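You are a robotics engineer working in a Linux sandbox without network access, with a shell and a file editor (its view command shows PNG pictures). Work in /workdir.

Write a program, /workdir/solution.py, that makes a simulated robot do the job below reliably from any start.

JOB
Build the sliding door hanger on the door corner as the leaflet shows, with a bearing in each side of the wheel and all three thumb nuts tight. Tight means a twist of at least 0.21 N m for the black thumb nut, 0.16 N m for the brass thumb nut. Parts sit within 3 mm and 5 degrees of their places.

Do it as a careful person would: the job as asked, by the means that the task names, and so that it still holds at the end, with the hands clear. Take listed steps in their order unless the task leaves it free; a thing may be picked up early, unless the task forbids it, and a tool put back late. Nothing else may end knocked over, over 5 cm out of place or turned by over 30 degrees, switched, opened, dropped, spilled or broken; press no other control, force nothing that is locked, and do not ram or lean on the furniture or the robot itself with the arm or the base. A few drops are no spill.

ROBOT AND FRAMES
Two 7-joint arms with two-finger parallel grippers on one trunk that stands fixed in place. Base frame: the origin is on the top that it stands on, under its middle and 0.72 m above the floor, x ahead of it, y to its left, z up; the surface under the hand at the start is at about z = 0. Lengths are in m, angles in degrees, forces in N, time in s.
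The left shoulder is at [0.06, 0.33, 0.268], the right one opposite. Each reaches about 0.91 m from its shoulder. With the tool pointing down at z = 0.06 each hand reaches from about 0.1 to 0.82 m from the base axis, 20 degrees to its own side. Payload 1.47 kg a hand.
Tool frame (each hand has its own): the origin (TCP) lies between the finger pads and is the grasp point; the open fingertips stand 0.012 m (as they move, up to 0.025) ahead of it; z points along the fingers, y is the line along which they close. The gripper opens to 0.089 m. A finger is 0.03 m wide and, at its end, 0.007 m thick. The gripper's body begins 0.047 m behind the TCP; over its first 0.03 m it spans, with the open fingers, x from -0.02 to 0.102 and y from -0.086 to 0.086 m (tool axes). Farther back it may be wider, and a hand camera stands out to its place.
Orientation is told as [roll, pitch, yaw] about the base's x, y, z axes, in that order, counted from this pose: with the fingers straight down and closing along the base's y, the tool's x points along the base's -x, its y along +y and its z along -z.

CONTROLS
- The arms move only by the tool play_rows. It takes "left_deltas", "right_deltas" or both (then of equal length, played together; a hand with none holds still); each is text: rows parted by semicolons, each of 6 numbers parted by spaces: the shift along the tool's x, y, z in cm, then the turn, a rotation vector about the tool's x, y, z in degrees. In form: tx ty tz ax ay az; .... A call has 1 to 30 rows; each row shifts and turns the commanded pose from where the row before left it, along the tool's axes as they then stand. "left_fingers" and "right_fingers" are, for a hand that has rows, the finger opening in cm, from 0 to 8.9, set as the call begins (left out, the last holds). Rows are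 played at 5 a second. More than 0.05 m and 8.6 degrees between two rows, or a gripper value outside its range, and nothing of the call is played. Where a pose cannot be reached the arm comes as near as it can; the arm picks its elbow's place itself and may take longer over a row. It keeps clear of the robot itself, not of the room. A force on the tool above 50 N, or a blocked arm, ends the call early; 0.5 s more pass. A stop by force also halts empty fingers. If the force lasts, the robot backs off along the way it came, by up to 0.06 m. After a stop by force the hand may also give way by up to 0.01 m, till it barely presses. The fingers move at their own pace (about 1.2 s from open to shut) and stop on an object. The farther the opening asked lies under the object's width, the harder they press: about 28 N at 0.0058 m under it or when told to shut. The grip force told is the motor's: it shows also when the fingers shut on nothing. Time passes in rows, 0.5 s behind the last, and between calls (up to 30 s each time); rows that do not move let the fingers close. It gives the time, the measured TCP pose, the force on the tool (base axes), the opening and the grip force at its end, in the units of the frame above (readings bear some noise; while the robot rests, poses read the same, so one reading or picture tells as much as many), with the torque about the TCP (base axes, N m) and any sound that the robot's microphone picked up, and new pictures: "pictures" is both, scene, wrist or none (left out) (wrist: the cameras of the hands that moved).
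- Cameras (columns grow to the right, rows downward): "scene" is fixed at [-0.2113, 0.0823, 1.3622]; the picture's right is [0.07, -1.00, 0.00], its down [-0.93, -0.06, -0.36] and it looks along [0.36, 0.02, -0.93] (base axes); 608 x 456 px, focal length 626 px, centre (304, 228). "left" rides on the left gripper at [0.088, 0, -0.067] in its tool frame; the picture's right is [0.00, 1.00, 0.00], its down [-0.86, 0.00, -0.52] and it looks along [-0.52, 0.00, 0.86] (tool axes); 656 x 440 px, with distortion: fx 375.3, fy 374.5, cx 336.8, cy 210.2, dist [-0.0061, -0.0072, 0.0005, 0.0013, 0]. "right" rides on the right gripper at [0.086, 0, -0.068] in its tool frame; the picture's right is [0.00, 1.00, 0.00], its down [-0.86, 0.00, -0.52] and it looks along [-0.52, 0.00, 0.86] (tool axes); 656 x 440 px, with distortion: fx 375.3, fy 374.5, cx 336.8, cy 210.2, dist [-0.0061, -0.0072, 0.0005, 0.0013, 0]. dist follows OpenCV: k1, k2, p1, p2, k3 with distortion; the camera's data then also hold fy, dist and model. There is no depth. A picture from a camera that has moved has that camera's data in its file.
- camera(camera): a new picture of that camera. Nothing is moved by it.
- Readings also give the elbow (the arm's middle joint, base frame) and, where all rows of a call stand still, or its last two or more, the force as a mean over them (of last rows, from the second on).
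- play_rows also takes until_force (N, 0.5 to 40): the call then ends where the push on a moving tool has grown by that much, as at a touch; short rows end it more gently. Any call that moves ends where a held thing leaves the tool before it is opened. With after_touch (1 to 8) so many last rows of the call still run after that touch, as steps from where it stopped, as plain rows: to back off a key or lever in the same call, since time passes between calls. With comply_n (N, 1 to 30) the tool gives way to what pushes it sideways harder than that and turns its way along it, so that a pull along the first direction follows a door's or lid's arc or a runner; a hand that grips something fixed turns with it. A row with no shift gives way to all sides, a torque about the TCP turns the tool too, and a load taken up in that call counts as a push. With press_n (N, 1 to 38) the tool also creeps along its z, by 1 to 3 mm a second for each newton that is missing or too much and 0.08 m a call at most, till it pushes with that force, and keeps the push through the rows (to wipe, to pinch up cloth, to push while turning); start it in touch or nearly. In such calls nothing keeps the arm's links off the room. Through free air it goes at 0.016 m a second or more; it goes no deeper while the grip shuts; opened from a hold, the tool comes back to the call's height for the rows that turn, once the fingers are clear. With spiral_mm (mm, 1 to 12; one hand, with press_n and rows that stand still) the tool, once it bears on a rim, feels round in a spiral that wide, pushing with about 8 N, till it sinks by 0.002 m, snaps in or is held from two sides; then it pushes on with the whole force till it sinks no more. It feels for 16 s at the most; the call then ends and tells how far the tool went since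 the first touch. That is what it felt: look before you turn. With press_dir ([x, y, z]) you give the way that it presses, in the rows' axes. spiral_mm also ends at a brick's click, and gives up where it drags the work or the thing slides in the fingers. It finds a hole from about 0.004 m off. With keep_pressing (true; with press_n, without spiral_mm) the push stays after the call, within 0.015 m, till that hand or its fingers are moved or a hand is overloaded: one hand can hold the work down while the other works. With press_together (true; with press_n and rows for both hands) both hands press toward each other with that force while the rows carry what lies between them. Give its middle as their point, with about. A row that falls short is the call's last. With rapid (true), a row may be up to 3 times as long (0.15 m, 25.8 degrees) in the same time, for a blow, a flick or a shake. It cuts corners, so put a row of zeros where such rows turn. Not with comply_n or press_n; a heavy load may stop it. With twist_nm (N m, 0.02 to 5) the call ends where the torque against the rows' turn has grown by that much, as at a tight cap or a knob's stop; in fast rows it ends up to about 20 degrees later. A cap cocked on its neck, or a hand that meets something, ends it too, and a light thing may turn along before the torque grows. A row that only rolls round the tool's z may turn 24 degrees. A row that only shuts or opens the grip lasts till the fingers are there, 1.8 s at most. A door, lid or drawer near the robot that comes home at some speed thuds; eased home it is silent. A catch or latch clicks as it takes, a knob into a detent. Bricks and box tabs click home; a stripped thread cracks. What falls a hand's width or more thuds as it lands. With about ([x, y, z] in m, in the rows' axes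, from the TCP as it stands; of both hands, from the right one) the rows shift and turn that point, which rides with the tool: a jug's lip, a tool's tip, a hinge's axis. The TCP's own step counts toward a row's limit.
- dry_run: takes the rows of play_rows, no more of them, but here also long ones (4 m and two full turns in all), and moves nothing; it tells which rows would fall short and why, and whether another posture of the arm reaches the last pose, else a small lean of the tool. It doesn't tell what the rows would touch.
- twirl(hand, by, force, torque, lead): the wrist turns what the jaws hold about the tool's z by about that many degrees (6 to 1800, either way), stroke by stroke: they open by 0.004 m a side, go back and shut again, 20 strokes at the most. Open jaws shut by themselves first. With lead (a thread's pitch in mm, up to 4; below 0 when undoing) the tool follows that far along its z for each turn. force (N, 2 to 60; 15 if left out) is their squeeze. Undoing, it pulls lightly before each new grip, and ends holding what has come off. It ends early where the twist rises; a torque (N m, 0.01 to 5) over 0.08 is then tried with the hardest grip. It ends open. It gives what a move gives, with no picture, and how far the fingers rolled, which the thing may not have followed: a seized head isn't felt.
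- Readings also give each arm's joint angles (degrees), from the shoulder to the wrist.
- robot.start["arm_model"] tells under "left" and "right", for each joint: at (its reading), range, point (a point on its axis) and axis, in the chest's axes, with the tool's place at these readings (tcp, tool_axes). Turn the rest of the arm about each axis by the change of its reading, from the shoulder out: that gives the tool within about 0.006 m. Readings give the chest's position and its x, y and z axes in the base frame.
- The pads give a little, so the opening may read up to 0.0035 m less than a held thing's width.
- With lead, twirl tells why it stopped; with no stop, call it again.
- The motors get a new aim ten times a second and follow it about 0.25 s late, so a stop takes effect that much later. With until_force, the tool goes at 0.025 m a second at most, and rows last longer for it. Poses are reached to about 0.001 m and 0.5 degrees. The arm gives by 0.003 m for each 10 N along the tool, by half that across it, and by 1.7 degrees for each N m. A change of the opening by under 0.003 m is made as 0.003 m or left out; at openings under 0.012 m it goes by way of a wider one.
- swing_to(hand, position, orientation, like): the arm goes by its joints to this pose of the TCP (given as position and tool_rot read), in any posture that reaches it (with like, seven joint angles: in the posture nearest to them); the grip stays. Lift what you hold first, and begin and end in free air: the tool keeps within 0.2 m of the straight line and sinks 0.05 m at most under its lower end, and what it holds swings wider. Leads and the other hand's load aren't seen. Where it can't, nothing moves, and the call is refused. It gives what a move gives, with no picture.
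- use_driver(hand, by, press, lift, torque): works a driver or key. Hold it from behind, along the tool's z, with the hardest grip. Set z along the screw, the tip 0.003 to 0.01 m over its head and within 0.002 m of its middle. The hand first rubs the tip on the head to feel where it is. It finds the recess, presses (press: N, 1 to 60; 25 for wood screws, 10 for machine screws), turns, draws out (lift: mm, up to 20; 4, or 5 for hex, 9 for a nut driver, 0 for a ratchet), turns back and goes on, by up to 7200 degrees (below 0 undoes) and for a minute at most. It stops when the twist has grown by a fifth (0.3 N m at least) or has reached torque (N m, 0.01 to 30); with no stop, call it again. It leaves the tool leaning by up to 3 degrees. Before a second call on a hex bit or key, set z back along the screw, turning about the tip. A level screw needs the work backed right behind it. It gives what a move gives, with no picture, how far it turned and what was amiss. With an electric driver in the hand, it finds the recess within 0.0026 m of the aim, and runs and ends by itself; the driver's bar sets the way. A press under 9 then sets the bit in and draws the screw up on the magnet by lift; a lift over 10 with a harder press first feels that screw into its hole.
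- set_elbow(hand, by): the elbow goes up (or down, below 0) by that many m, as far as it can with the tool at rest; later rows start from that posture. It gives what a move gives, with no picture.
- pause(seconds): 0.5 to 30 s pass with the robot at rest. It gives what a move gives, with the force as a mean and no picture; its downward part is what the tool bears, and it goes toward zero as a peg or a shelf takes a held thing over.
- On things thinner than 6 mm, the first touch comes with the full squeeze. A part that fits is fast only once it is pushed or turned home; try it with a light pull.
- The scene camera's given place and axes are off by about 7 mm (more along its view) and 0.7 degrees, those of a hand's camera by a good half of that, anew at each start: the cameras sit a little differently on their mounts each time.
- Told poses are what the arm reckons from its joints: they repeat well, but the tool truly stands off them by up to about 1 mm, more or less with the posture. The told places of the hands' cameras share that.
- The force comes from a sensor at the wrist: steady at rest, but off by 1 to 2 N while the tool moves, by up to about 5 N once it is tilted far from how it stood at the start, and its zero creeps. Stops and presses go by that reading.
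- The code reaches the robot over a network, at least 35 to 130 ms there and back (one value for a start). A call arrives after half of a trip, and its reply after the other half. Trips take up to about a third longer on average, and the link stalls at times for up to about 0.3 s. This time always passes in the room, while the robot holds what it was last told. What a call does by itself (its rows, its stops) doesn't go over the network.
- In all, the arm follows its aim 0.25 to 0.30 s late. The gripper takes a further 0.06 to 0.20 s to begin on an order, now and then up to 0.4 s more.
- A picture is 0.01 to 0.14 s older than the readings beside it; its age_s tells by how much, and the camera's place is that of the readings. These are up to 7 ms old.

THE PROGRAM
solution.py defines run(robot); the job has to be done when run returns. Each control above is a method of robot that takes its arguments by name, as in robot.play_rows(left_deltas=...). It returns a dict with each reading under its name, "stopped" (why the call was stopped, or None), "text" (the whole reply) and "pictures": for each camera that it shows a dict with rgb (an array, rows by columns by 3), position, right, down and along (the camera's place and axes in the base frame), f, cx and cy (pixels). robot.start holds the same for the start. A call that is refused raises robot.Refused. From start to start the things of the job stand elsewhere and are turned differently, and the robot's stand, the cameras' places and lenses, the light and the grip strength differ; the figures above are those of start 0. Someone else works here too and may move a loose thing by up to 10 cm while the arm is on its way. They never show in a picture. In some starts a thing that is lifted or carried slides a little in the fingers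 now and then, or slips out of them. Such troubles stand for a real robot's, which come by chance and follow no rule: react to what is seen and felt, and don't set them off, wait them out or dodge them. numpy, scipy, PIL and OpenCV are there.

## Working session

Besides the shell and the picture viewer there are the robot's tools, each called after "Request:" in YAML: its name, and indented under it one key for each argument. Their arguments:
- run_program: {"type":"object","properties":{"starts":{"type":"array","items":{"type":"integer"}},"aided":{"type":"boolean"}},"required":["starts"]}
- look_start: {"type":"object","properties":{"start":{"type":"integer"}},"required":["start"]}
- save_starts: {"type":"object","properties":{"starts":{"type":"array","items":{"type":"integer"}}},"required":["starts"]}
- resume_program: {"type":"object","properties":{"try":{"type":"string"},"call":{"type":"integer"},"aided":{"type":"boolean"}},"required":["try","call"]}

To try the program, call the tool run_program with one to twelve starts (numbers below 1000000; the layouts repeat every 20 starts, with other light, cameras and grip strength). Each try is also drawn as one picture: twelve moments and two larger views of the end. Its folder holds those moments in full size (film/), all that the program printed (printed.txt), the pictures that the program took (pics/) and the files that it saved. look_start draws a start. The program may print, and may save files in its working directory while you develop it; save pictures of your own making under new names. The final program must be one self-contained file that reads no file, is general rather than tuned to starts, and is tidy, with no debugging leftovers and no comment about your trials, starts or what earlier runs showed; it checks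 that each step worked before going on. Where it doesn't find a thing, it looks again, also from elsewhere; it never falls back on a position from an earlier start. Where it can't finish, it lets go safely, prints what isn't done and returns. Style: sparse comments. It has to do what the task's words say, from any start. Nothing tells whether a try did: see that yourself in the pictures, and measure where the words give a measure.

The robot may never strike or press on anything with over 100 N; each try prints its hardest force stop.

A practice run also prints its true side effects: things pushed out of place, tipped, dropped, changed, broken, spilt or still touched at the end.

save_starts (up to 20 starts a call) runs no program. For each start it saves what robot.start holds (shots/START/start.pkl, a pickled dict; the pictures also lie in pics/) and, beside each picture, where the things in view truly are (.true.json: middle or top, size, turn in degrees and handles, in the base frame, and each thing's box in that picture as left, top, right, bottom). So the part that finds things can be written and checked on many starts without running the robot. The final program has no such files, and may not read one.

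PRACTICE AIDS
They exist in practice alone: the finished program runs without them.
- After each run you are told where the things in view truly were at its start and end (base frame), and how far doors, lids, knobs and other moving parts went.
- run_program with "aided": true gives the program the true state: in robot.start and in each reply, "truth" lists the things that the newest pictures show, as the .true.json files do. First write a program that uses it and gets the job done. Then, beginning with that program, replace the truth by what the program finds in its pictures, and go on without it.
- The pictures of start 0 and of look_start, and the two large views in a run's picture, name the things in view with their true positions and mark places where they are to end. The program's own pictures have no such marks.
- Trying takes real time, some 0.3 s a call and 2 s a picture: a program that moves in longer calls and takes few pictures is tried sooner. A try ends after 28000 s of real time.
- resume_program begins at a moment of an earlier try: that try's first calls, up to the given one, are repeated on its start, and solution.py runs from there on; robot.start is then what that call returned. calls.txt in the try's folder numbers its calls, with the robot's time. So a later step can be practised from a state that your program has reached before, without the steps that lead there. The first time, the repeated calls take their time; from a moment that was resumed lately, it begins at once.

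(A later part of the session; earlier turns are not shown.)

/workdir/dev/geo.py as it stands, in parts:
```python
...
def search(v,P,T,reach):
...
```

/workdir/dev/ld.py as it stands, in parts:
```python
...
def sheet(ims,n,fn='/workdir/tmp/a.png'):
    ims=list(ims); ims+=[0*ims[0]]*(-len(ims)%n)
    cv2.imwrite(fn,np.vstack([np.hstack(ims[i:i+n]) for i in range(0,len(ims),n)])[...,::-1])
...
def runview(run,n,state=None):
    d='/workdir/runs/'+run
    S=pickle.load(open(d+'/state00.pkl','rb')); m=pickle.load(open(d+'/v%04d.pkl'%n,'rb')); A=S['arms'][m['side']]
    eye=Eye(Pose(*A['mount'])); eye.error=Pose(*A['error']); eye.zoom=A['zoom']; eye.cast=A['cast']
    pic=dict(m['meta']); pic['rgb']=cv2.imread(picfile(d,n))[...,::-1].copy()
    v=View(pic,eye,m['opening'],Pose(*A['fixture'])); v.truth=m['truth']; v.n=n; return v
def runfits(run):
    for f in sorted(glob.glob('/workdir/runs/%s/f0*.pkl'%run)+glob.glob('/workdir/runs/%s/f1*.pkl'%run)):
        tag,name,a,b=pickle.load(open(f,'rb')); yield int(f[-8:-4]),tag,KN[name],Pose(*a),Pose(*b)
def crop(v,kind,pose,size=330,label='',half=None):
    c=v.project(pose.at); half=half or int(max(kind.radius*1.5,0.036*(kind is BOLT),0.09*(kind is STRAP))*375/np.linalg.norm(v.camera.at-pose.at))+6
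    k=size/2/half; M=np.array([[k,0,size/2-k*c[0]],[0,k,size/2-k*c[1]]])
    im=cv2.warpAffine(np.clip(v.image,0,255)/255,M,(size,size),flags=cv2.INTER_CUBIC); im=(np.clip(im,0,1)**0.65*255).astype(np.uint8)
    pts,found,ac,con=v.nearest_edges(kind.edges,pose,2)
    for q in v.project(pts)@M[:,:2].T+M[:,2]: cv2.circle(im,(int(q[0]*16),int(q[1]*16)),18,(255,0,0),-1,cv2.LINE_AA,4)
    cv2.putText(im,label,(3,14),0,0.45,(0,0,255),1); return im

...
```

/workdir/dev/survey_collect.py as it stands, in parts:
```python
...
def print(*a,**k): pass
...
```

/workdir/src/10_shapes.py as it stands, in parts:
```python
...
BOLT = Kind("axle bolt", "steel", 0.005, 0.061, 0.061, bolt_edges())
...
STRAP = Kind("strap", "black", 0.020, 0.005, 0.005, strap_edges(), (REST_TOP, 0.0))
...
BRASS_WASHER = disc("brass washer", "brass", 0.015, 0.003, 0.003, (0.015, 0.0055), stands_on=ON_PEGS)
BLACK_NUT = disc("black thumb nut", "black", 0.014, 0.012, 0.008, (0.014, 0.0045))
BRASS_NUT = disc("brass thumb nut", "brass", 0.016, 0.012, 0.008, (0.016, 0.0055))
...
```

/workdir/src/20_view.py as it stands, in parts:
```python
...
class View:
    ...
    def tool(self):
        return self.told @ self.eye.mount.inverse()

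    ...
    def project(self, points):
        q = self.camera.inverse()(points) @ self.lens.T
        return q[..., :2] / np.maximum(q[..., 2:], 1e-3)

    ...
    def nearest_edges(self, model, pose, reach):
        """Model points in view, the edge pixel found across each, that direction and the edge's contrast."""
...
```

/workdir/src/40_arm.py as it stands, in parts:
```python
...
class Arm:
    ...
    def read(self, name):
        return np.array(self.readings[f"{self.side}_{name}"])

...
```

View /workdir/runs/016_start105/film.png

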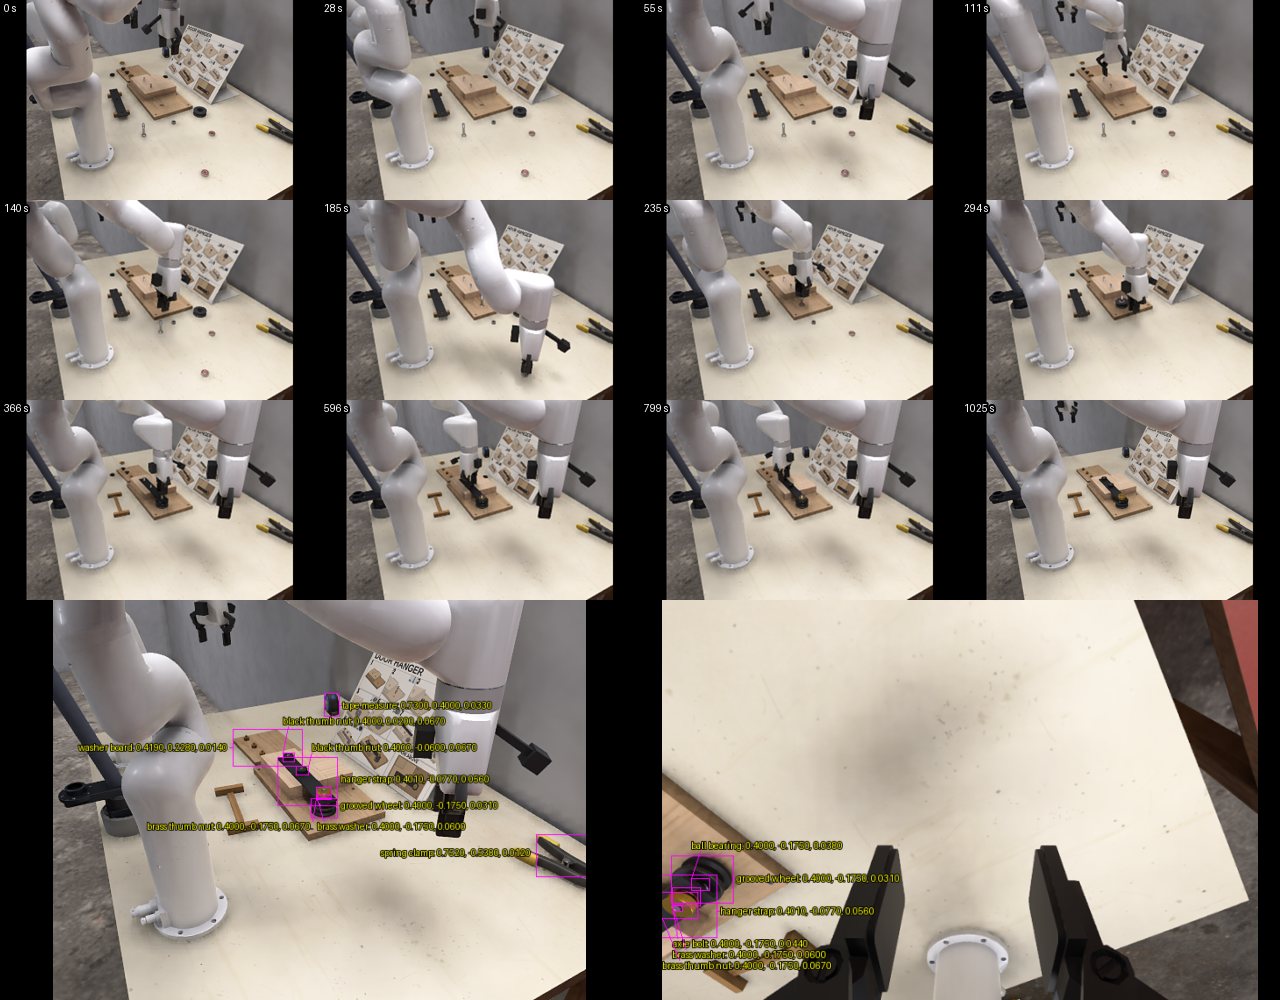

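```bash
cd /workdir && for s in 101 103 106 107; do echo $s; grep -h 'cmd . twirl\|entry.*nut\|spiral.*nut\|seated.*nut' runs/016_start$s/log.txt | sed -E "s/ j \[[^]]*\]//; s/\{'by': 1800, //; s/, 'torque.*\} / /; s/F \[[^]]*\] o [0-9.]* [0-9.]*//; s/stopped: the twist.*/TIGHT/; s/thumb nut//; s/cmd . twirl//; s/fingers rolled://; s/ +/ /g" | cut -c1-125; done
```

```text
101
279 487 entry black under -0.0042 off [0.0001 0.0001]
280 549 'lead': 1.25 [0.4008 0.0403 0.0941] [0.1, -0.5, 79.5] 1000.0 | strokes: 7
281 611 'lead': 1.25 [0.4003 0.0405 0.0918] [-0.4, -0.6, 69.4] 910.0 | strokes: 6
282 668 'lead': 1.25 [0.4009 0.0408 0.0905] [-0.3, 0.5, -170.4] STOP 347.0 | strokes: 7 | TIGHT
285 671 seated black v285 score 0.57 moved [-0.2, -0.1, -0.1] tilt 0.0 err [ 0.4 0.9 -0.1] tilt 0
301 700 entry black under -0.0003 off [-0.0004 -0.0001]
302 702 entry black under -0.0047 off [-0.0003 0.0004]
303 765 'lead': 1.25 [0.3994 0.1197 0.0941] [-0.7, 0.2, -0.4] 1080.0 | strokes: 7
304 826 'lead': 1.25 [0.3995 0.1198 0.0898] [-0.4, 1.1, -0.7] 900.0 | strokes: 6
305 886 'lead': 1.25 [0.3996 0.1202 0.0870] [1.0, 0.2, 108.2] 420.0 | strokes: 7
306 948 'lead': 1.25 [0.3995 0.1191 0.0840] [0.2, 0.9, 43.1] 411.0 | strokes: 8
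307 960 'lead': 1.25 [0.3994 0.1191 0.0839] [0.1, 0.8, 40.3] STOP 1.0 | strokes: 2 | TIGHT
310 963 seated black v310 score 0.51 moved [-0.1, 0.3, -0.1] tilt 0.0 err [-0.6 -0.7 -0.1] tilt 0
324 986 entry brass under -0.0002 off [0.0007 -0.0012]
325 988 entry brass under -0.0036 off [0.0003 -0.0004]
326 1055 'lead': 1.5 [0.3999 -0.0756 0.0976] [-0.3, 0.1, -60.7] 1140.0 | strokes: 7
327 1119 'lead': 1.5 [0.4000 -0.0749 0.0958] [-0.2, -0.1, -60.5] 900.0 | strokes: 6
328 1148 'lead': 1.5 [0.3977 -0.0736 0.0974] [-0.3, 0.2, 52.3] STOP 109.0 | strokes: 2 | stopped: the grip shut on nothing
103
291 504 entry black under -0.0042 off [-0.0003 0.0002]
292 566 'lead': 1.25 [0.3983 0.0395 0.0935] [-0.8, -0.2, 79.9] 1000.0 | strokes: 7
293 628 'lead': 1.25 [0.3985 0.0382 0.0895] [-0.5, 0.7, 69.8] 910.0 | strokes: 6
294 662 'lead': 1.25 [0.3990 0.0397 0.0881] [0.8, -0.1, -138.7] STOP 258.0 | strokes: 4 | TIGHT
297 666 seated black v297 score 0.51 moved [-0.4, -0.0, -1.1] tilt 0.0 err [-2.2 -0.9 -1.1] tilt 0
313 694 entry black under -0.0038 off [0.0002 -0.0001]
314 758 'lead': 1.25 [0.4004 0.1200 0.0935] [0.4, -0.8, 0.1] 1080.0 | strokes: 7
315 820 'lead': 1.25 [0.3996 0.1203 0.0900] [-0.4, -1.1, -0.2] 900.0 | strokes: 6
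316 854 'lead': 1.25 [0.4009 0.1207 0.0894] [0.3, 0.9, -157.9] STOP 207.0 | strokes: 4 | TIGHT
319 857 seated black v319 score 0.59 moved [-0.1, -0.2, 0.8] tilt 0.0 err [ 0.7 -0. 0.8] tilt 0
333 882 entry brass under -0.0029 off [0.0005 0.0003]
334 884 entry brass under -0.0031 off [0.0001 -0.0001]
335 950 'lead': 1.5 [0.4008 -0.0753 0.0956] [-0.7, -0.6, -60.1] 1140.0 | strokes: 7
336 1013 'lead': 1.5 [0.4011 -0.0741 0.0920] [-1.0, 0.1, -60.7] 900.0 | strokes: 6
337 1039 'lead': 1.5 [0.4019 -0.0742 0.0917] [0.3, 0.5, 35.1] STOP 123.0 | strokes: 3 | TIGHT
340 1042 seated brass v340 score 0.73 moved [-0.1, -0.0, 0.7] tilt 0.0 err [0.8 0.2 0.7] tilt 0
106
343 584 entry black under -0.0041 off [-0.0002 -0.0003]
344 649 'lead': 1.25 [0.3500 -0.0096 0.0943] [0.8, 0.2, -30.2] 1110.0 | strokes: 7
345 711 'lead': 1.25 [0.3495 -0.0088 0.0913] [1.0, -0.1, -70.4] 940.0 | strokes: 6
346 736 'lead': 1.25 [0.3494 -0.0098 0.0914] [-0.3, -1.2, 27.2] STOP 132.0 | strokes: 3 | TIGHT
349 738 seated black v349 score 0.59 moved [0.2, 0.1, 0.1] tilt 0.0 err [-0. 0.8 0.1] tilt 0
363 762 entry black under 0.0004 off [0.0002 -0.0005]
364 765 entry black under -0.0043 off [-0.0002 0.0000]
365 829 'lead': 1.25 [0.3506 0.0709 0.0949] [-0.8, 0.0, -10.2] 1090.0 | strokes: 7
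366 890 'lead': 1.25 [0.3494 0.0710 0.0912] [-0.1, 0.4, -10.7] 900.0 | strokes: 6
367 924 'lead': 1.25 [0.3502 0.0708 0.0904] [0.5, -0.5, 144.3] STOP 182.0 | strokes: 4 | TIGHT
370 928 seated black v370 score 0.60 moved [-0.4, 0.1, -0.1] tilt 0.0 err [-0.6 0.7 -0.1] tilt 0
384 954 entry brass under -0.0029 off [0.0002 -0.0006]
385 956 entry brass under -0.0029 off [0.0001 -0.0007]
386 962 spiral brass under -0.0035 off [-0.0023 0.0014]
387 1030 'lead': 1.5 [0.3493 -0.1231 0.0959] [-0.5, -1.9, -70.4] 1150.0 | strokes: 7
388 1094 'lead': 1.5 [0.3506 -0.1223 0.0938] [-1.0, -1.6, -71.0] 900.0 | strokes: 6
389 1119 'lead': 1.5 [0.3498 -0.1222 0.0941] [-1.2, 1.6, 44.3] STOP 114.0 | strokes: 3 | TIGHT
392 1122 seated brass v392 score 0.77 moved [-0.0, 0.0, 1.0] tilt 0.0 err [-0.2 0.7 1. ] tilt 0
107
283 509 entry black under -0.0037 off [-0.0003 -0.0004]
284 574 'lead': 1.25 [0.3996 0.1400 0.0943] [-0.6, -0.3, -0.5] 1080.0 | strokes: 7
285 636 'lead': 1.25 [0.3995 0.1399 0.0909] [-0.5, 0.4, -0.7] 900.0 | strokes: 6
286 670 'lead': 1.25 [0.3995 0.1396 0.0902] [0.4, 0.1, 154.3] STOP 205.0 | strokes: 4 | TIGHT
289 674 seated black v289 score 0.49 moved [-0.5, -0.4, -0.0] tilt 0.0 err [-0.7 -0.4 -0. ] tilt 0
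303 697 entry black under -0.0036 off [0.0005 -0.0006]
304 762 'lead': 1.25 [0.3998 0.2200 0.0943] [-0.5, -0.7, 9.8] 1070.0 | strokes: 7
305 824 'lead': 1.25 [0.3989 0.2200 0.0915] [-1.2, -0.9, 9.8] 900.0 | strokes: 6
306 904 'lead': 1.25 [0.3995 0.2204 0.0891] [0.7, -0.2, -120.6] STOP 623.0 | strokes: 9 | TIGHT
309 908 seated black v309 score 0.47 moved [-0.3, -0.1, 0.2] tilt 0.0 err [-0.6 -0.1 0.2] tilt 0
339 959 entry brass under -0.0032 off [0.0003 0.0001]
340 1025 'lead': 1.5 [0.3994 0.0252 0.0962] [-1.3, -0.1, -20.6] 1100.0 | strokes: 7
341 1089 'lead': 1.5 [0.3995 0.0248 0.0923] [-0.4, 0.3, -20.7] 900.0 | strokes: 6
342 1114 'lead': 1.5 [0.4003 0.0256 0.0919] [0.1, 0.9, 46.7] STOP 149.0 | strokes: 3 | TIGHT
345 1117 seated brass v345 score 0.72 moved [0.2, 0.1, 0.3] tilt 0.0 err [-0. 0.1 0.3] tilt 0
```

```bash
cd /workdir && for s in 101 103 105 107; do echo $s; grep -v ' cmd \|stock\|grasp\|DONE\|confirm' runs/016_start$s/log.txt | grep 'black washer' | sed -E "s/black washer//; s/ +/ /g; s/^[0-9]+ [0-9]+ //" | cut -c1-100; done; grep -h stock runs/016_start100/log.txt | head -1 | grep -o "('strap[^)]*)"
```

```text
101
held v212 score 0.71 moved [-0.8, -0.0, -0.0] tilt 0.0 err [-1.6 -0.7 -1.4] tilt 1
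held v214 score 0.75 moved [-0.0, 0.0, 0.0] tilt 0.2 err [-2.2 -0.4 -0.7] tilt 1
above off [0.0007 0.0000 -0.0007] -0.0519
entry under -0.0004 off [0.0007 -0.0005]
entry under -0.0008 off [0.0007 0.0000]
spiral under -0.0065 off [-0.0012 0.0003]
lower short 0.0057 off [-0.0012 0.0003]
lower short 0.0056 off [-0.0012 0.0003]
seated v224 score 0.41 moved [-0.1, 0.2, 0.4] tilt 0.0 err [-0.6 -0.8 -0.1] tilt 0
held v234 score 0.69 moved [-0.4, 0.1, -0.0] tilt 0.2 err [-1.1 -0.8 -0.8] tilt 0
held v236 score 0.75 moved [-0.3, 0.0, 0.0] tilt 0.4 err [-1.7 -0.8 -0.7] tilt 1
above off [0.0004 0.0001 -0.0000] 0.0471
entry under 0.0001 off [0.0010 -0.0000]
entry under -0.0001 off [0.0005 -0.0005]
spiral under -0.0079 off [0.0015 0.0000]
lower short 0.0052 off [0.0017 0.0000]
lower short 0.0050 off [0.0015 0.0001]
seated v246 score 0.42 moved [-0.1, 0.2, 0.8] tilt 0.0 err [-0.6 -0.7 0.3] tilt 0
103
held v228 score 0.75 moved [-0.5, -0.0, 0.0] tilt 0.2 err [-0.4 -0.2 -0.9] tilt 0
held v230 score 0.72 moved [0.0, 0.0, 0.0] tilt 0.1 err [ 0.3 0.2 -0.1] tilt 0
above off [0.0000 0.0008 0.0008] -0.2360
entry under 0.0004 off [0.0004 0.0000]
entry under -0.0004 off [0.0008 -0.0002]
spiral under -0.0125 off [-0.0054 0.0000]
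lower short 0.0003 off [-0.0054 0.0000]
seated v239 score 0.58 moved [-0.4, -0.1, 0.9] tilt 0.0 err [0.4 0.1 0.4] tilt 0
held v249 score 0.75 moved [-0.1, 0.0, 0.0] tilt 0.4 err [-0.4 -0.2 -0.2] tilt 1
held v251 score 0.76 moved [-0.5, -0.0, -0.0] tilt 0.3 err [-0.6 -0.1 -0.3] tilt 1
above off [0.0001 0.0003 -0.0002] 0.2647
entry under -0.0000 off [-0.0002 0.0003]
entry under -0.0005 off [0.0002 0.0000]
spiral under -0.0123 off [-0.0007 0.0001]
lower short -0.0000 off [-0.0007 0.0001]
seated v258 score 0.56 moved [-0.2, -0.1, 0.7] tilt 0.0 err [0.6 0.1 0.2] tilt 0
105
held v230 score 0.64 moved [-0.3, 0.0, 0.0] tilt 0.4 err [-0.9 -0.1 -0.4] tilt 1
held v232 score 0.64 moved [-0.4, 0.0, 0.0] tilt 0.2 err [-0.2 -0.1 -0.8] tilt 0
above off [-0.0000 -0.0004 -0.0001] -0.0515
entry under 0.0009 off [0.0004 -0.0006]
entry under 0.0007 off [0.0008 -0.0001]
spiral under -0.0118 off [-0.0016 -0.0007]
lower short 0.0002 off [-0.0016 -0.0007]
seated v239 score 0.53 moved [-0.2, -0.2, 0.9] tilt 0.0 err [ 0.4 -0.1 0.4] tilt 0
held v249 score 0.69 moved [-0.4, 0.0, 0.0] tilt 0.4 err [-0.7 -0.4 -0.8] tilt 1
held v251 score 0.69 moved [-0.4, 0.0, 0.0] tilt 0.3 err [-0.4 -0.1 -0.5] tilt 1
above off [-0.0002 0.0003 0.0008] 0.1492
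entry under 0.0005 off [-0.0004 -0.0000]
entry under -0.0000 off [-0.0005 -0.0000]
spiral under -0.0120 off [-0.0009 -0.0002]
lower short 0.0001 off [-0.0009 -0.0002]
seated v258 score 0.51 moved [-0.3, -0.0, 1.7] tilt 0.0 err [1.3 0.1 1.2] tilt 0
107
held v235 score 0.62 moved [-0.3, -0.0, 0.0] tilt 0.3 err [-1.1 -0.6 -0.6] tilt 0
held v237 score 0.64 moved [0.2, 0.0, 0.0] tilt 0.3 err [-0.5 -0.2 -0.3] tilt 1
above off [-0.0008 -0.0010 0.0006] -0.0265
entry under -0.0048 off [-0.0002 0.0002]
lower short 0.0000 off [0.0001 -0.0003]
seated v243 score 0.47 moved [-0.0, -0.4, 0.4] tilt 0.0 err [-0.3 -0.4 -0.1] tilt 0
held v253 score 0.62 moved [-0.4, 0.0, 0.0] tilt 0.2 err [-0.7 -0.7 -0.4] tilt 0
held v255 score 0.68 moved [-1.1, 0.1, -0.0] tilt 0.2 err [-2.3 -0.3 -1.2] tilt 0
above off [-0.0002 -0.0003 0.0002] -0.0272
entry under -0.0005 off [0.0005 -0.0005]
entry under -0.0008 off [0.0009 -0.0006]
spiral under -0.0101 off [0.0021 -0.0005]
lower short 0.0021 off [0.0020 -0.0004]
lower short 0.0021 off [0.0020 -0.0004]
seated v269 score 0.21 moved [-0.3, 0.3, 1.6] tilt 0.0 err [ -2.6 0.2 -10.9] tilt 45
('strap', [0.239, 0.22, 0.021], 2, 0.78)
```

```bash
cd /workdir && cat > tmp/v3.py <<'E'
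exec(open('/workdir/dev/ld.py').read())
run=sys.argv[1]; tag=sys.argv[2]; ims=[]
for name in sys.argv[3:]:
    F=[f for f in runfits(run) if f[1]==tag and f[2].name==name][:2]
    ims+=[crop(runview(run,f[0]),f[2],f[3],label='%d %s'%(f[0],f[1])) for f in F]
sheet(ims,4)
E
python tmp/v3.py 016_start107 held 'black washer' 'brass washer' 'black thumb nut' 'brass thumb nut' spacer strap
```

```text
(no output)
```

View /workdir/tmp/a.png

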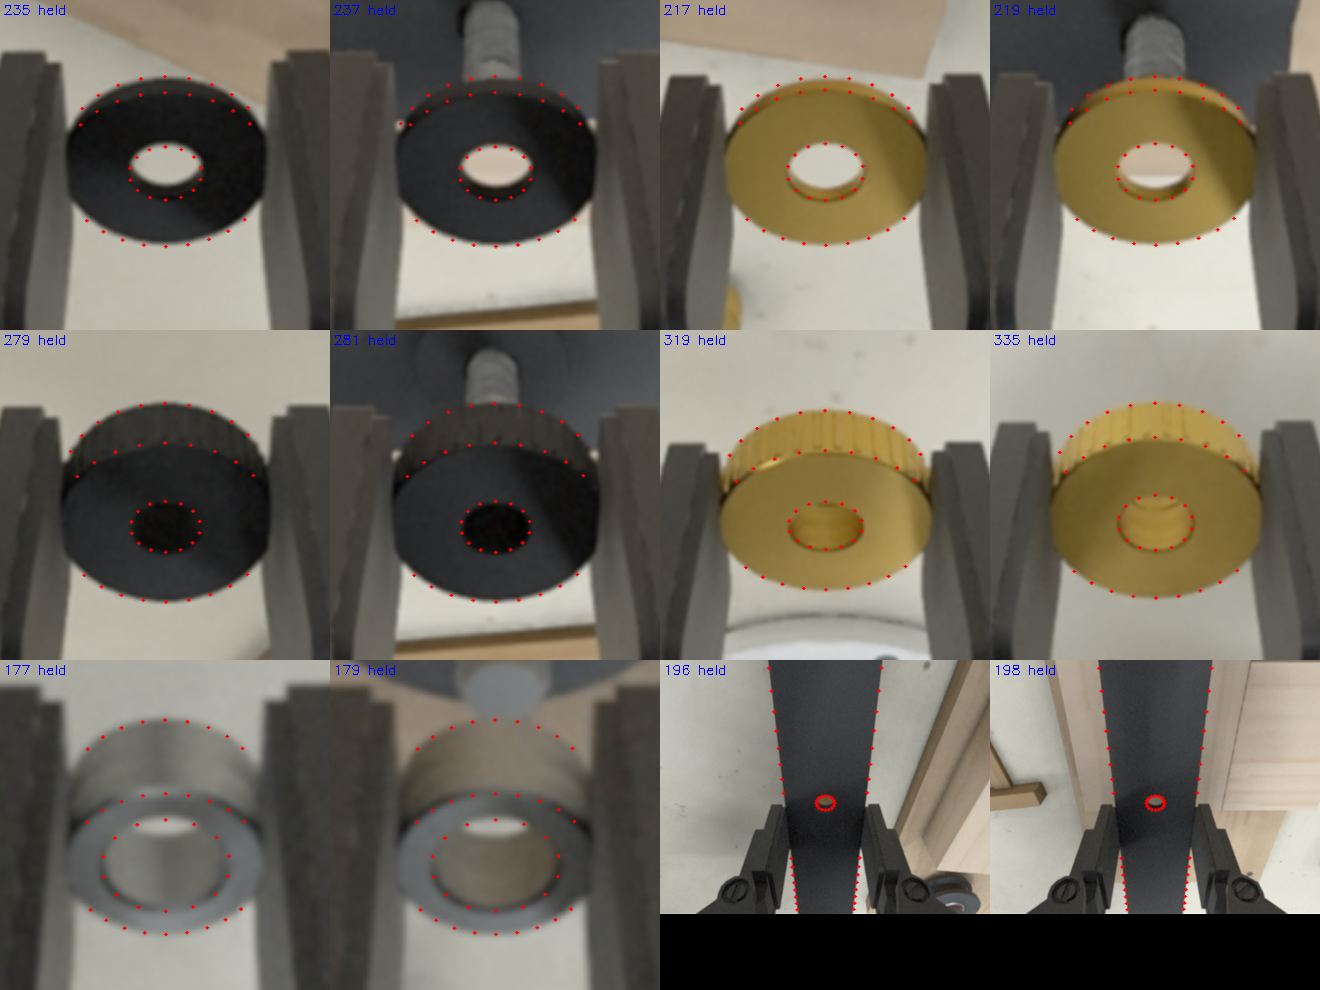

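```bash
cd /workdir && cat > tmp/r1.py <<'E'
exec(open('/workdir/dev/ld.py').read())
from collections import defaultdict
R=defaultdict(list); D=defaultdict(list)
for run in sorted(glob.glob('/workdir/runs/016*')):
    run=run.split('/')[-1]; last=None
    for n,tag,kind,pose,old in runfits(run):
        if tag=='held' and last=='confirm':
            v=runview(run,n); D[kind.name].append(v.tool.axes.T@(pose.at-old.at)*1e3)
        last=tag
        if tag=='seated' or kind in(STRAP,BOLT): continue
        v=runview(run,n); v.fixture=None
        E=kind.edges; key=np.c_[np.hypot(E[:,0],E[:,1]),E[:,2]].round(4)
        for r,z in np.unique(key,axis=0):
            M=E[(key==[r,z]).all(1)]; pts,found,ac,con=v.nearest_edges(M,pose,2.5)
            if not len(pts): continue
            out=pts-pose([0,0,z]); out/=np.linalg.norm(out,axis=1,keepdims=True)
            g=((v.project(pts+1e-3*out)-v.project(pts))*ac).sum(1); res=((found-v.project(pts))*ac).sum(1)/g
            side=out@v.tool.axes[:,0]
            for nm,m in(('near',side>0.6),('side',abs(side)<0.6),('far',side<-0.6)):
                R[kind.name,tag,r,z,nm]+=list(zip(res[m],con[m]))
keys=sorted({k[:4] for k in R})
for k in keys:
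    print(k[0][:13].ljust(13),k[1][:4],'r%.1f z%.1f'%(k[2]*1e3,k[3]*1e3),' '.join('%s %+.2f(c%.2f)'%(nm,*np.median(R[k+(nm,)],axis=0)) for nm in('near','side','far') if R[k+(nm,)]))
for k in D: print(k,np.round(np.array(D[k])[:,0],1))
E
python tmp/r1.py
```

```text
bearing       conf r5.5 z4.0 near +0.06(c0.47) side +0.14(c0.37) far +0.08(c0.29)
bearing       conf r7.7 z4.0 near +0.03(c0.46) side +0.03(c0.46) far +0.05(c0.46)
bearing       conf r10.6 z4.0 near +0.07(c0.47) side +0.09(c0.47) far +0.08(c0.47)
bearing       conf r12.5 z4.0 near -0.09(c0.20) side -0.16(c0.16) far -0.10(c0.10)
bearing       conf r13.0 z-3.3 near +0.04(c0.10) side +0.06(c0.08)
bearing       held r5.5 z4.0 near +0.22(c0.24) side +0.17(c0.40) far +0.20(c0.47)
bearing       held r7.7 z4.0 near +0.02(c0.53) side +0.01(c0.57) far +0.03(c0.58)
bearing       held r10.6 z4.0 near +0.11(c0.51) side +0.13(c0.48) far +0.12(c0.55)
bearing       held r12.5 z4.0 near -0.18(c0.35) side -0.11(c0.54) far -0.23(c0.30)
bearing       held r13.0 z-3.3 near +0.05(c0.14) side -0.01(c0.21)
black thumb n conf r4.5 z6.0 near -0.28(c0.39) side -0.12(c0.39) far +0.09(c0.45)
black thumb n conf r14.0 z-2.0 near +0.11(c0.48) side +0.11(c0.47)
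black thumb n conf r14.0 z6.0 near -0.42(c0.12) side +0.08(c0.57) far -0.04(c0.65)
black thumb n held r4.5 z6.0 near -0.18(c0.34) side +0.00(c0.31) far +0.33(c0.36)
black thumb n held r14.0 z-2.0 near +0.25(c0.71) side +0.11(c0.82)
black thumb n held r14.0 z6.0 near -0.20(c0.18) side +0.07(c0.59) far -0.04(c0.81)
black washer  conf r4.5 z1.5 near -0.02(c0.33) side +0.07(c0.35) far -0.41(c0.45)
black washer  conf r13.0 z-1.5 near -0.13(c0.35) side -0.12(c0.41)
black washer  conf r13.0 z1.5 near +0.13(c0.26) side -0.01(c0.48) far -0.14(c0.56)
black washer  held r4.5 z1.5 near +0.20(c0.81) side -0.03(c0.38) far +0.12(c0.37)
black washer  held r13.0 z-1.5 near -0.08(c0.73) side -0.08(c0.75)
black washer  held r13.0 z1.5 near -0.11(c0.21) far -0.21(c0.85)
brass thumb n conf r5.5 z6.0 near -0.17(c0.68) side +0.02(c0.50) far +0.07(c0.47)
brass thumb n conf r16.0 z-2.0 near +0.14(c0.13) side +0.11(c0.13)
brass thumb n conf r16.0 z6.0 near -0.46(c0.14) side -0.02(c0.23) far -0.03(c0.25)
brass thumb n held r5.5 z6.0 near -0.15(c0.33) side +0.12(c0.52) far +0.40(c0.52)
brass thumb n held r16.0 z-2.0 near +0.17(c0.30) side +0.05(c0.36)
brass thumb n held r16.0 z6.0 near -0.14(c0.31) far +0.02(c0.32)
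brass washer  conf r5.5 z1.5 near +0.03(c0.52) side +0.01(c0.55) far -0.03(c0.51)
brass washer  conf r15.0 z-1.5 near -0.13(c0.24) side -0.16(c0.16)
brass washer  conf r15.0 z1.5 near -0.11(c0.19) side -0.16(c0.15) far -0.26(c0.15)
brass washer  held r5.5 z1.5 near +0.07(c0.43) side -0.09(c0.40) far +0.19(c0.45)
brass washer  held r15.0 z-1.5 near -0.13(c0.39) side -0.07(c0.63)
brass washer  held r15.0 z1.5 near -0.06(c0.29) side -0.23(c0.16) far -0.15(c0.42)
spacer        conf r5.6 z5.0 near -0.04(c0.48) side +0.00(c0.35) far -0.19(c0.33)
spacer        conf r8.6 z5.0 near -0.05(c0.14) side +0.09(c0.15) far +0.08(c0.21)
spacer        conf r9.0 z-4.0 near +0.13(c0.16) side -0.03(c0.14)
spacer        held r5.6 z5.0 near +0.05(c0.29) side -0.03(c0.32) far +0.15(c0.47)
spacer        held r8.6 z5.0 near -0.10(c0.40) far -0.01(c0.37)
spacer        held r9.0 z-4.0 near +0.15(c0.28)
wheel         conf r13.9 z11.0 near +0.03(c0.13) side +0.16(c0.28) far +0.41(c0.29)
wheel         conf r28.6 z11.0 near +0.42(c0.16) side +0.17(c0.51) far -0.16(c0.50)
wheel         conf r29.0 z-9.5 near -0.03(c0.44) side -0.19(c0.42)
wheel         held r13.9 z11.0 near -0.08(c0.48) side +0.30(c0.30) far +0.74(c0.39)
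wheel         held r28.6 z11.0 near +0.01(c0.06) side -0.15(c0.61) far -0.01(c0.64)
wheel         held r29.0 z-9.5 near +0.08(c0.46) side -0.14(c0.54)
axle bolt [-0.7 -0.7 -0.4 -0.2 -0.7 -0.4 -0.1 -0.2 -1. ]
bearing [-0.3  0.3  0.   0.3  0.   0.4  0.1 -0.1 -0.2  0.2  0.1  0.1 -0.3]
wheel [-0.1  0.  -0.6 -0.3 -0.2  0.2 -0.5]
spacer [ 0.  -0.   0.4 -0.2  0.4 -0.1]
strap [ 0.   0.6 -0.3  0.3 -0.1]
brass washer [ 0.  -0.3 -0.3 -0.4 -0.  -0.1]
black washer [-0.8 -0.4 -0.5 -0.1 -0.3 -0.4 -0.1  0.1 -0.1 -0.2 -0.3 -0.4]
black thumb nut [-0.4 -0.1 -0.4 -0.2 -0.5  0.4 -0.9  0.6  0.8  0.2 -0.2 -0.3 -0.6]
brass thumb nut [-0.3  0.1 -0.2  0.1 -0.  -0.1]
```

```bash
cd /workdir && grep -h '^[0-9]* [0-9]* seated' runs/016*/log.txt | python -c "
import sys,re,collections
D=collections.defaultdict(list)
for l in sys.stdin:
    m=re.search(r'seated (.*) v\d+ score (\S+) moved \[(.*?)\]',l); D[m[1]].append(m[2][2:]+'/'+m[3].split(', ')[2])
for k in D: print(k,' '.join(D[k]))
"; grep -h '^[0-9]* [0-9]* confirm' runs/016*/log.txt | python -c "
import sys,re,collections
D=collections.defaultdict(list)
for l in sys.stdin:
    m=re.search(r'confirm (.*) v\d+ score (\S+) moved \[(.*?)\]',l); D[m[1]].append(m[2][2:])
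for k in D: print(k,' '.join(sorted(D[k])[:8]))
";  grep -h '^[0-9]* [0-9]* held' runs/016*/log.txt | python -c "
import sys,re,collections
D=collections.defaultdict(list)
for l in sys.stdin:
    m=re.search(r'held (.*) v\d+ score (\S+) moved \[(.*?)\] tilt (\S+) err \[(.*?)\] tilt (\d+)',l)
    if m: D[m[1]].append(m[2][2:]); e=list(map(float,m[5].split()))
    if m and (abs(e[2])>1.6 or abs(float(m[4])-int(m[6]))>1.6): print('   ',l[:120].strip())
for k in D: print(k,' '.join(sorted(D[k])[:8]))
"; grep -h 'strap' runs/016*/log.txt | grep 'above\|entry\|lower' | cut -c1-90; grep -h 'grasp' runs/016*/log.txt | awk '$(NF-4)!="0"' | cut -c1-120
```

```text
axle bolt 60/1.5 62/-1.6 60/-1.9 60/0.4 59/0.0 55/1.7
bearing 66/0.9 71/0.6 65/0.8 72/0.4 63/1.4 67/0.9 66/0.6 70/0.2 67/0.2 71/0.2 68/0.7 73/0.4
wheel 71/0.2 71/0.5 67/-0.1 67/-0.7 68/0.1 65/-0.1
spacer 64/0.0 61/0.1 56/0.6 59/-0.7 64/-0.4 56/-0.3
strap 73/-0.2 68/0.1 72/-0.5 72/0.0 67/-0.5
brass washer 65/0.1 72/0.3 77/-0.6 67/-0.6 67/-0.5
black washer 41/0.4 42/0.8 58/0.9 56/0.7 53/0.9 51/1.7 54/1.2 42/1.3 47/0.4 21/1.6
black thumb nut 57/-0.1 51/-0.1 51/-1.1 59/0.8 64/-0.5 62/-0.6 59/0.1 60/-0.1 49/-0.0 47/0.2
brass thumb nut 73/0.7 75/0.7 77/1.0 72/0.3
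axle bolt 58 58 59 60 61 61 61 62
bearing 64 71 74 75 76 77 77 77
wheel 57 58 58 58 58 60 61 65
spacer 59 62 66 69 72 73 75 78
strap 82 83 84 85 85 86 87 87
brass washer 61 65 70 71 71 72 73 74
black washer 67 68 69 69 70 70 70 71
black thumb nut 01 69 69 70 70 71 71 71
brass thumb nut 71 71 71 72 73 73 74 75
    78 127 held axle bolt v78 score 0.49 moved [-0.2, -0.0, 0.0] tilt 0.6 err [-1.3 -0.   1.8] tilt 0 dyaw 1.0
    80 130 held axle bolt v80 score 0.43 moved [0.3, 0.0, 0.0] tilt 0.1 err [-1.2 -0.9  1.9] tilt 0 dyaw 1.8
axle bolt 37 38 42 42 43 43 45 45
bearing 76 79 79 80 80 81 82 82
wheel 48 49 49 51 52 52 53 55
spacer 63 64 66 68 71 72 72 74
strap 74 75 77 79 79 80 81 82
brass washer 65 70 71 73 73 74 75 75
black washer 62 62 64 64 64 68 69 69
black thumb nut 59 62 62 63 63 63 64 65
brass thumb nut 60 62 65 68 69 69 70 72
176 289 above strap off [0.0002 -0.0006 0.0012] -0.0730
177 292 entry strap under -0.0074 off [0.0004 -0.0003]
178 296 lower strap short 0.0003 off [0.0001 0.0001]
193 322 above strap off [-0.0002 -0.0003 0.0002] 0.0819
194 326 entry strap under -0.0079 off [-0.0005 -0.0008]
195 329 lower strap short 0.0001 off [-0.0006 0.0007]
195 331 above strap off [0.0001 0.0001 -0.0004] 0.2959
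196 334 entry strap under -0.0076 off [-0.0005 0.0002]
197 337 lower strap short 0.0006 off [-0.0001 -0.0000]
194 325 above strap off [0.0007 0.0002 -0.0002] 0.0403
195 328 entry strap under -0.0089 off [-0.0007 -0.0002]
196 332 lower strap short 0.0003 off [-0.0007 0.0005]
199 344 above strap off [0.0004 0.0002 0.0002] 0.1340
200 347 entry strap under -0.0038 off [0.0002 0.0004]
202 351 lower strap short 0.0005 off [-0.0002 0.0003]
70 115 grasp axle bolt [0.1646 -0.1841 0.0299] right 230 -8 0.0240 cost 85.5 1
247 424 grasp black thumb nut [0.2276 0.3472 0.0058] left 190 -15 0.0420 cost 92.5 1
107 177 grasp wheel [0.1564 -0.1671 0.0116] right 240 -8 0.0720 cost 85.5 1
259 444 grasp black thumb nut [0.1804 0.2839 0.0062] left 160 -25 0.0420 cost 102.5 1
70 110 grasp axle bolt [0.2536 -0.3084 0.0299] right 190 -8 0.0240 cost 85.5 1
88 146 grasp bearing [0.2788 -0.3021 0.0033] right 190 -8 0.0400 cost 85.5 1
202 341 grasp brass washer [0.2083 0.2631 0.0244] left 160 -15 0.0440 cost 96.5 1
238 400 grasp black washer [0.2429 0.3781 0.0236] left 190 -8 0.0400 cost 85.5 1
277 476 grasp black washer [0.2256 0.3206 0.0236] left 180 -15 0.0400 cost 92.5 1
314 535 grasp black thumb nut [0.1845 0.1641 0.0060] left 130 -8 0.0420 cost 85.5 1
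70 110 grasp axle bolt [0.1688 -0.2082 0.0297] right 230 -15 0.0240 cost 92.5 1
310 908 grasp brass thumb nut [0.2354 0.3935 0.0061] left 200 -8 0.0460 cost 85.5 1
```

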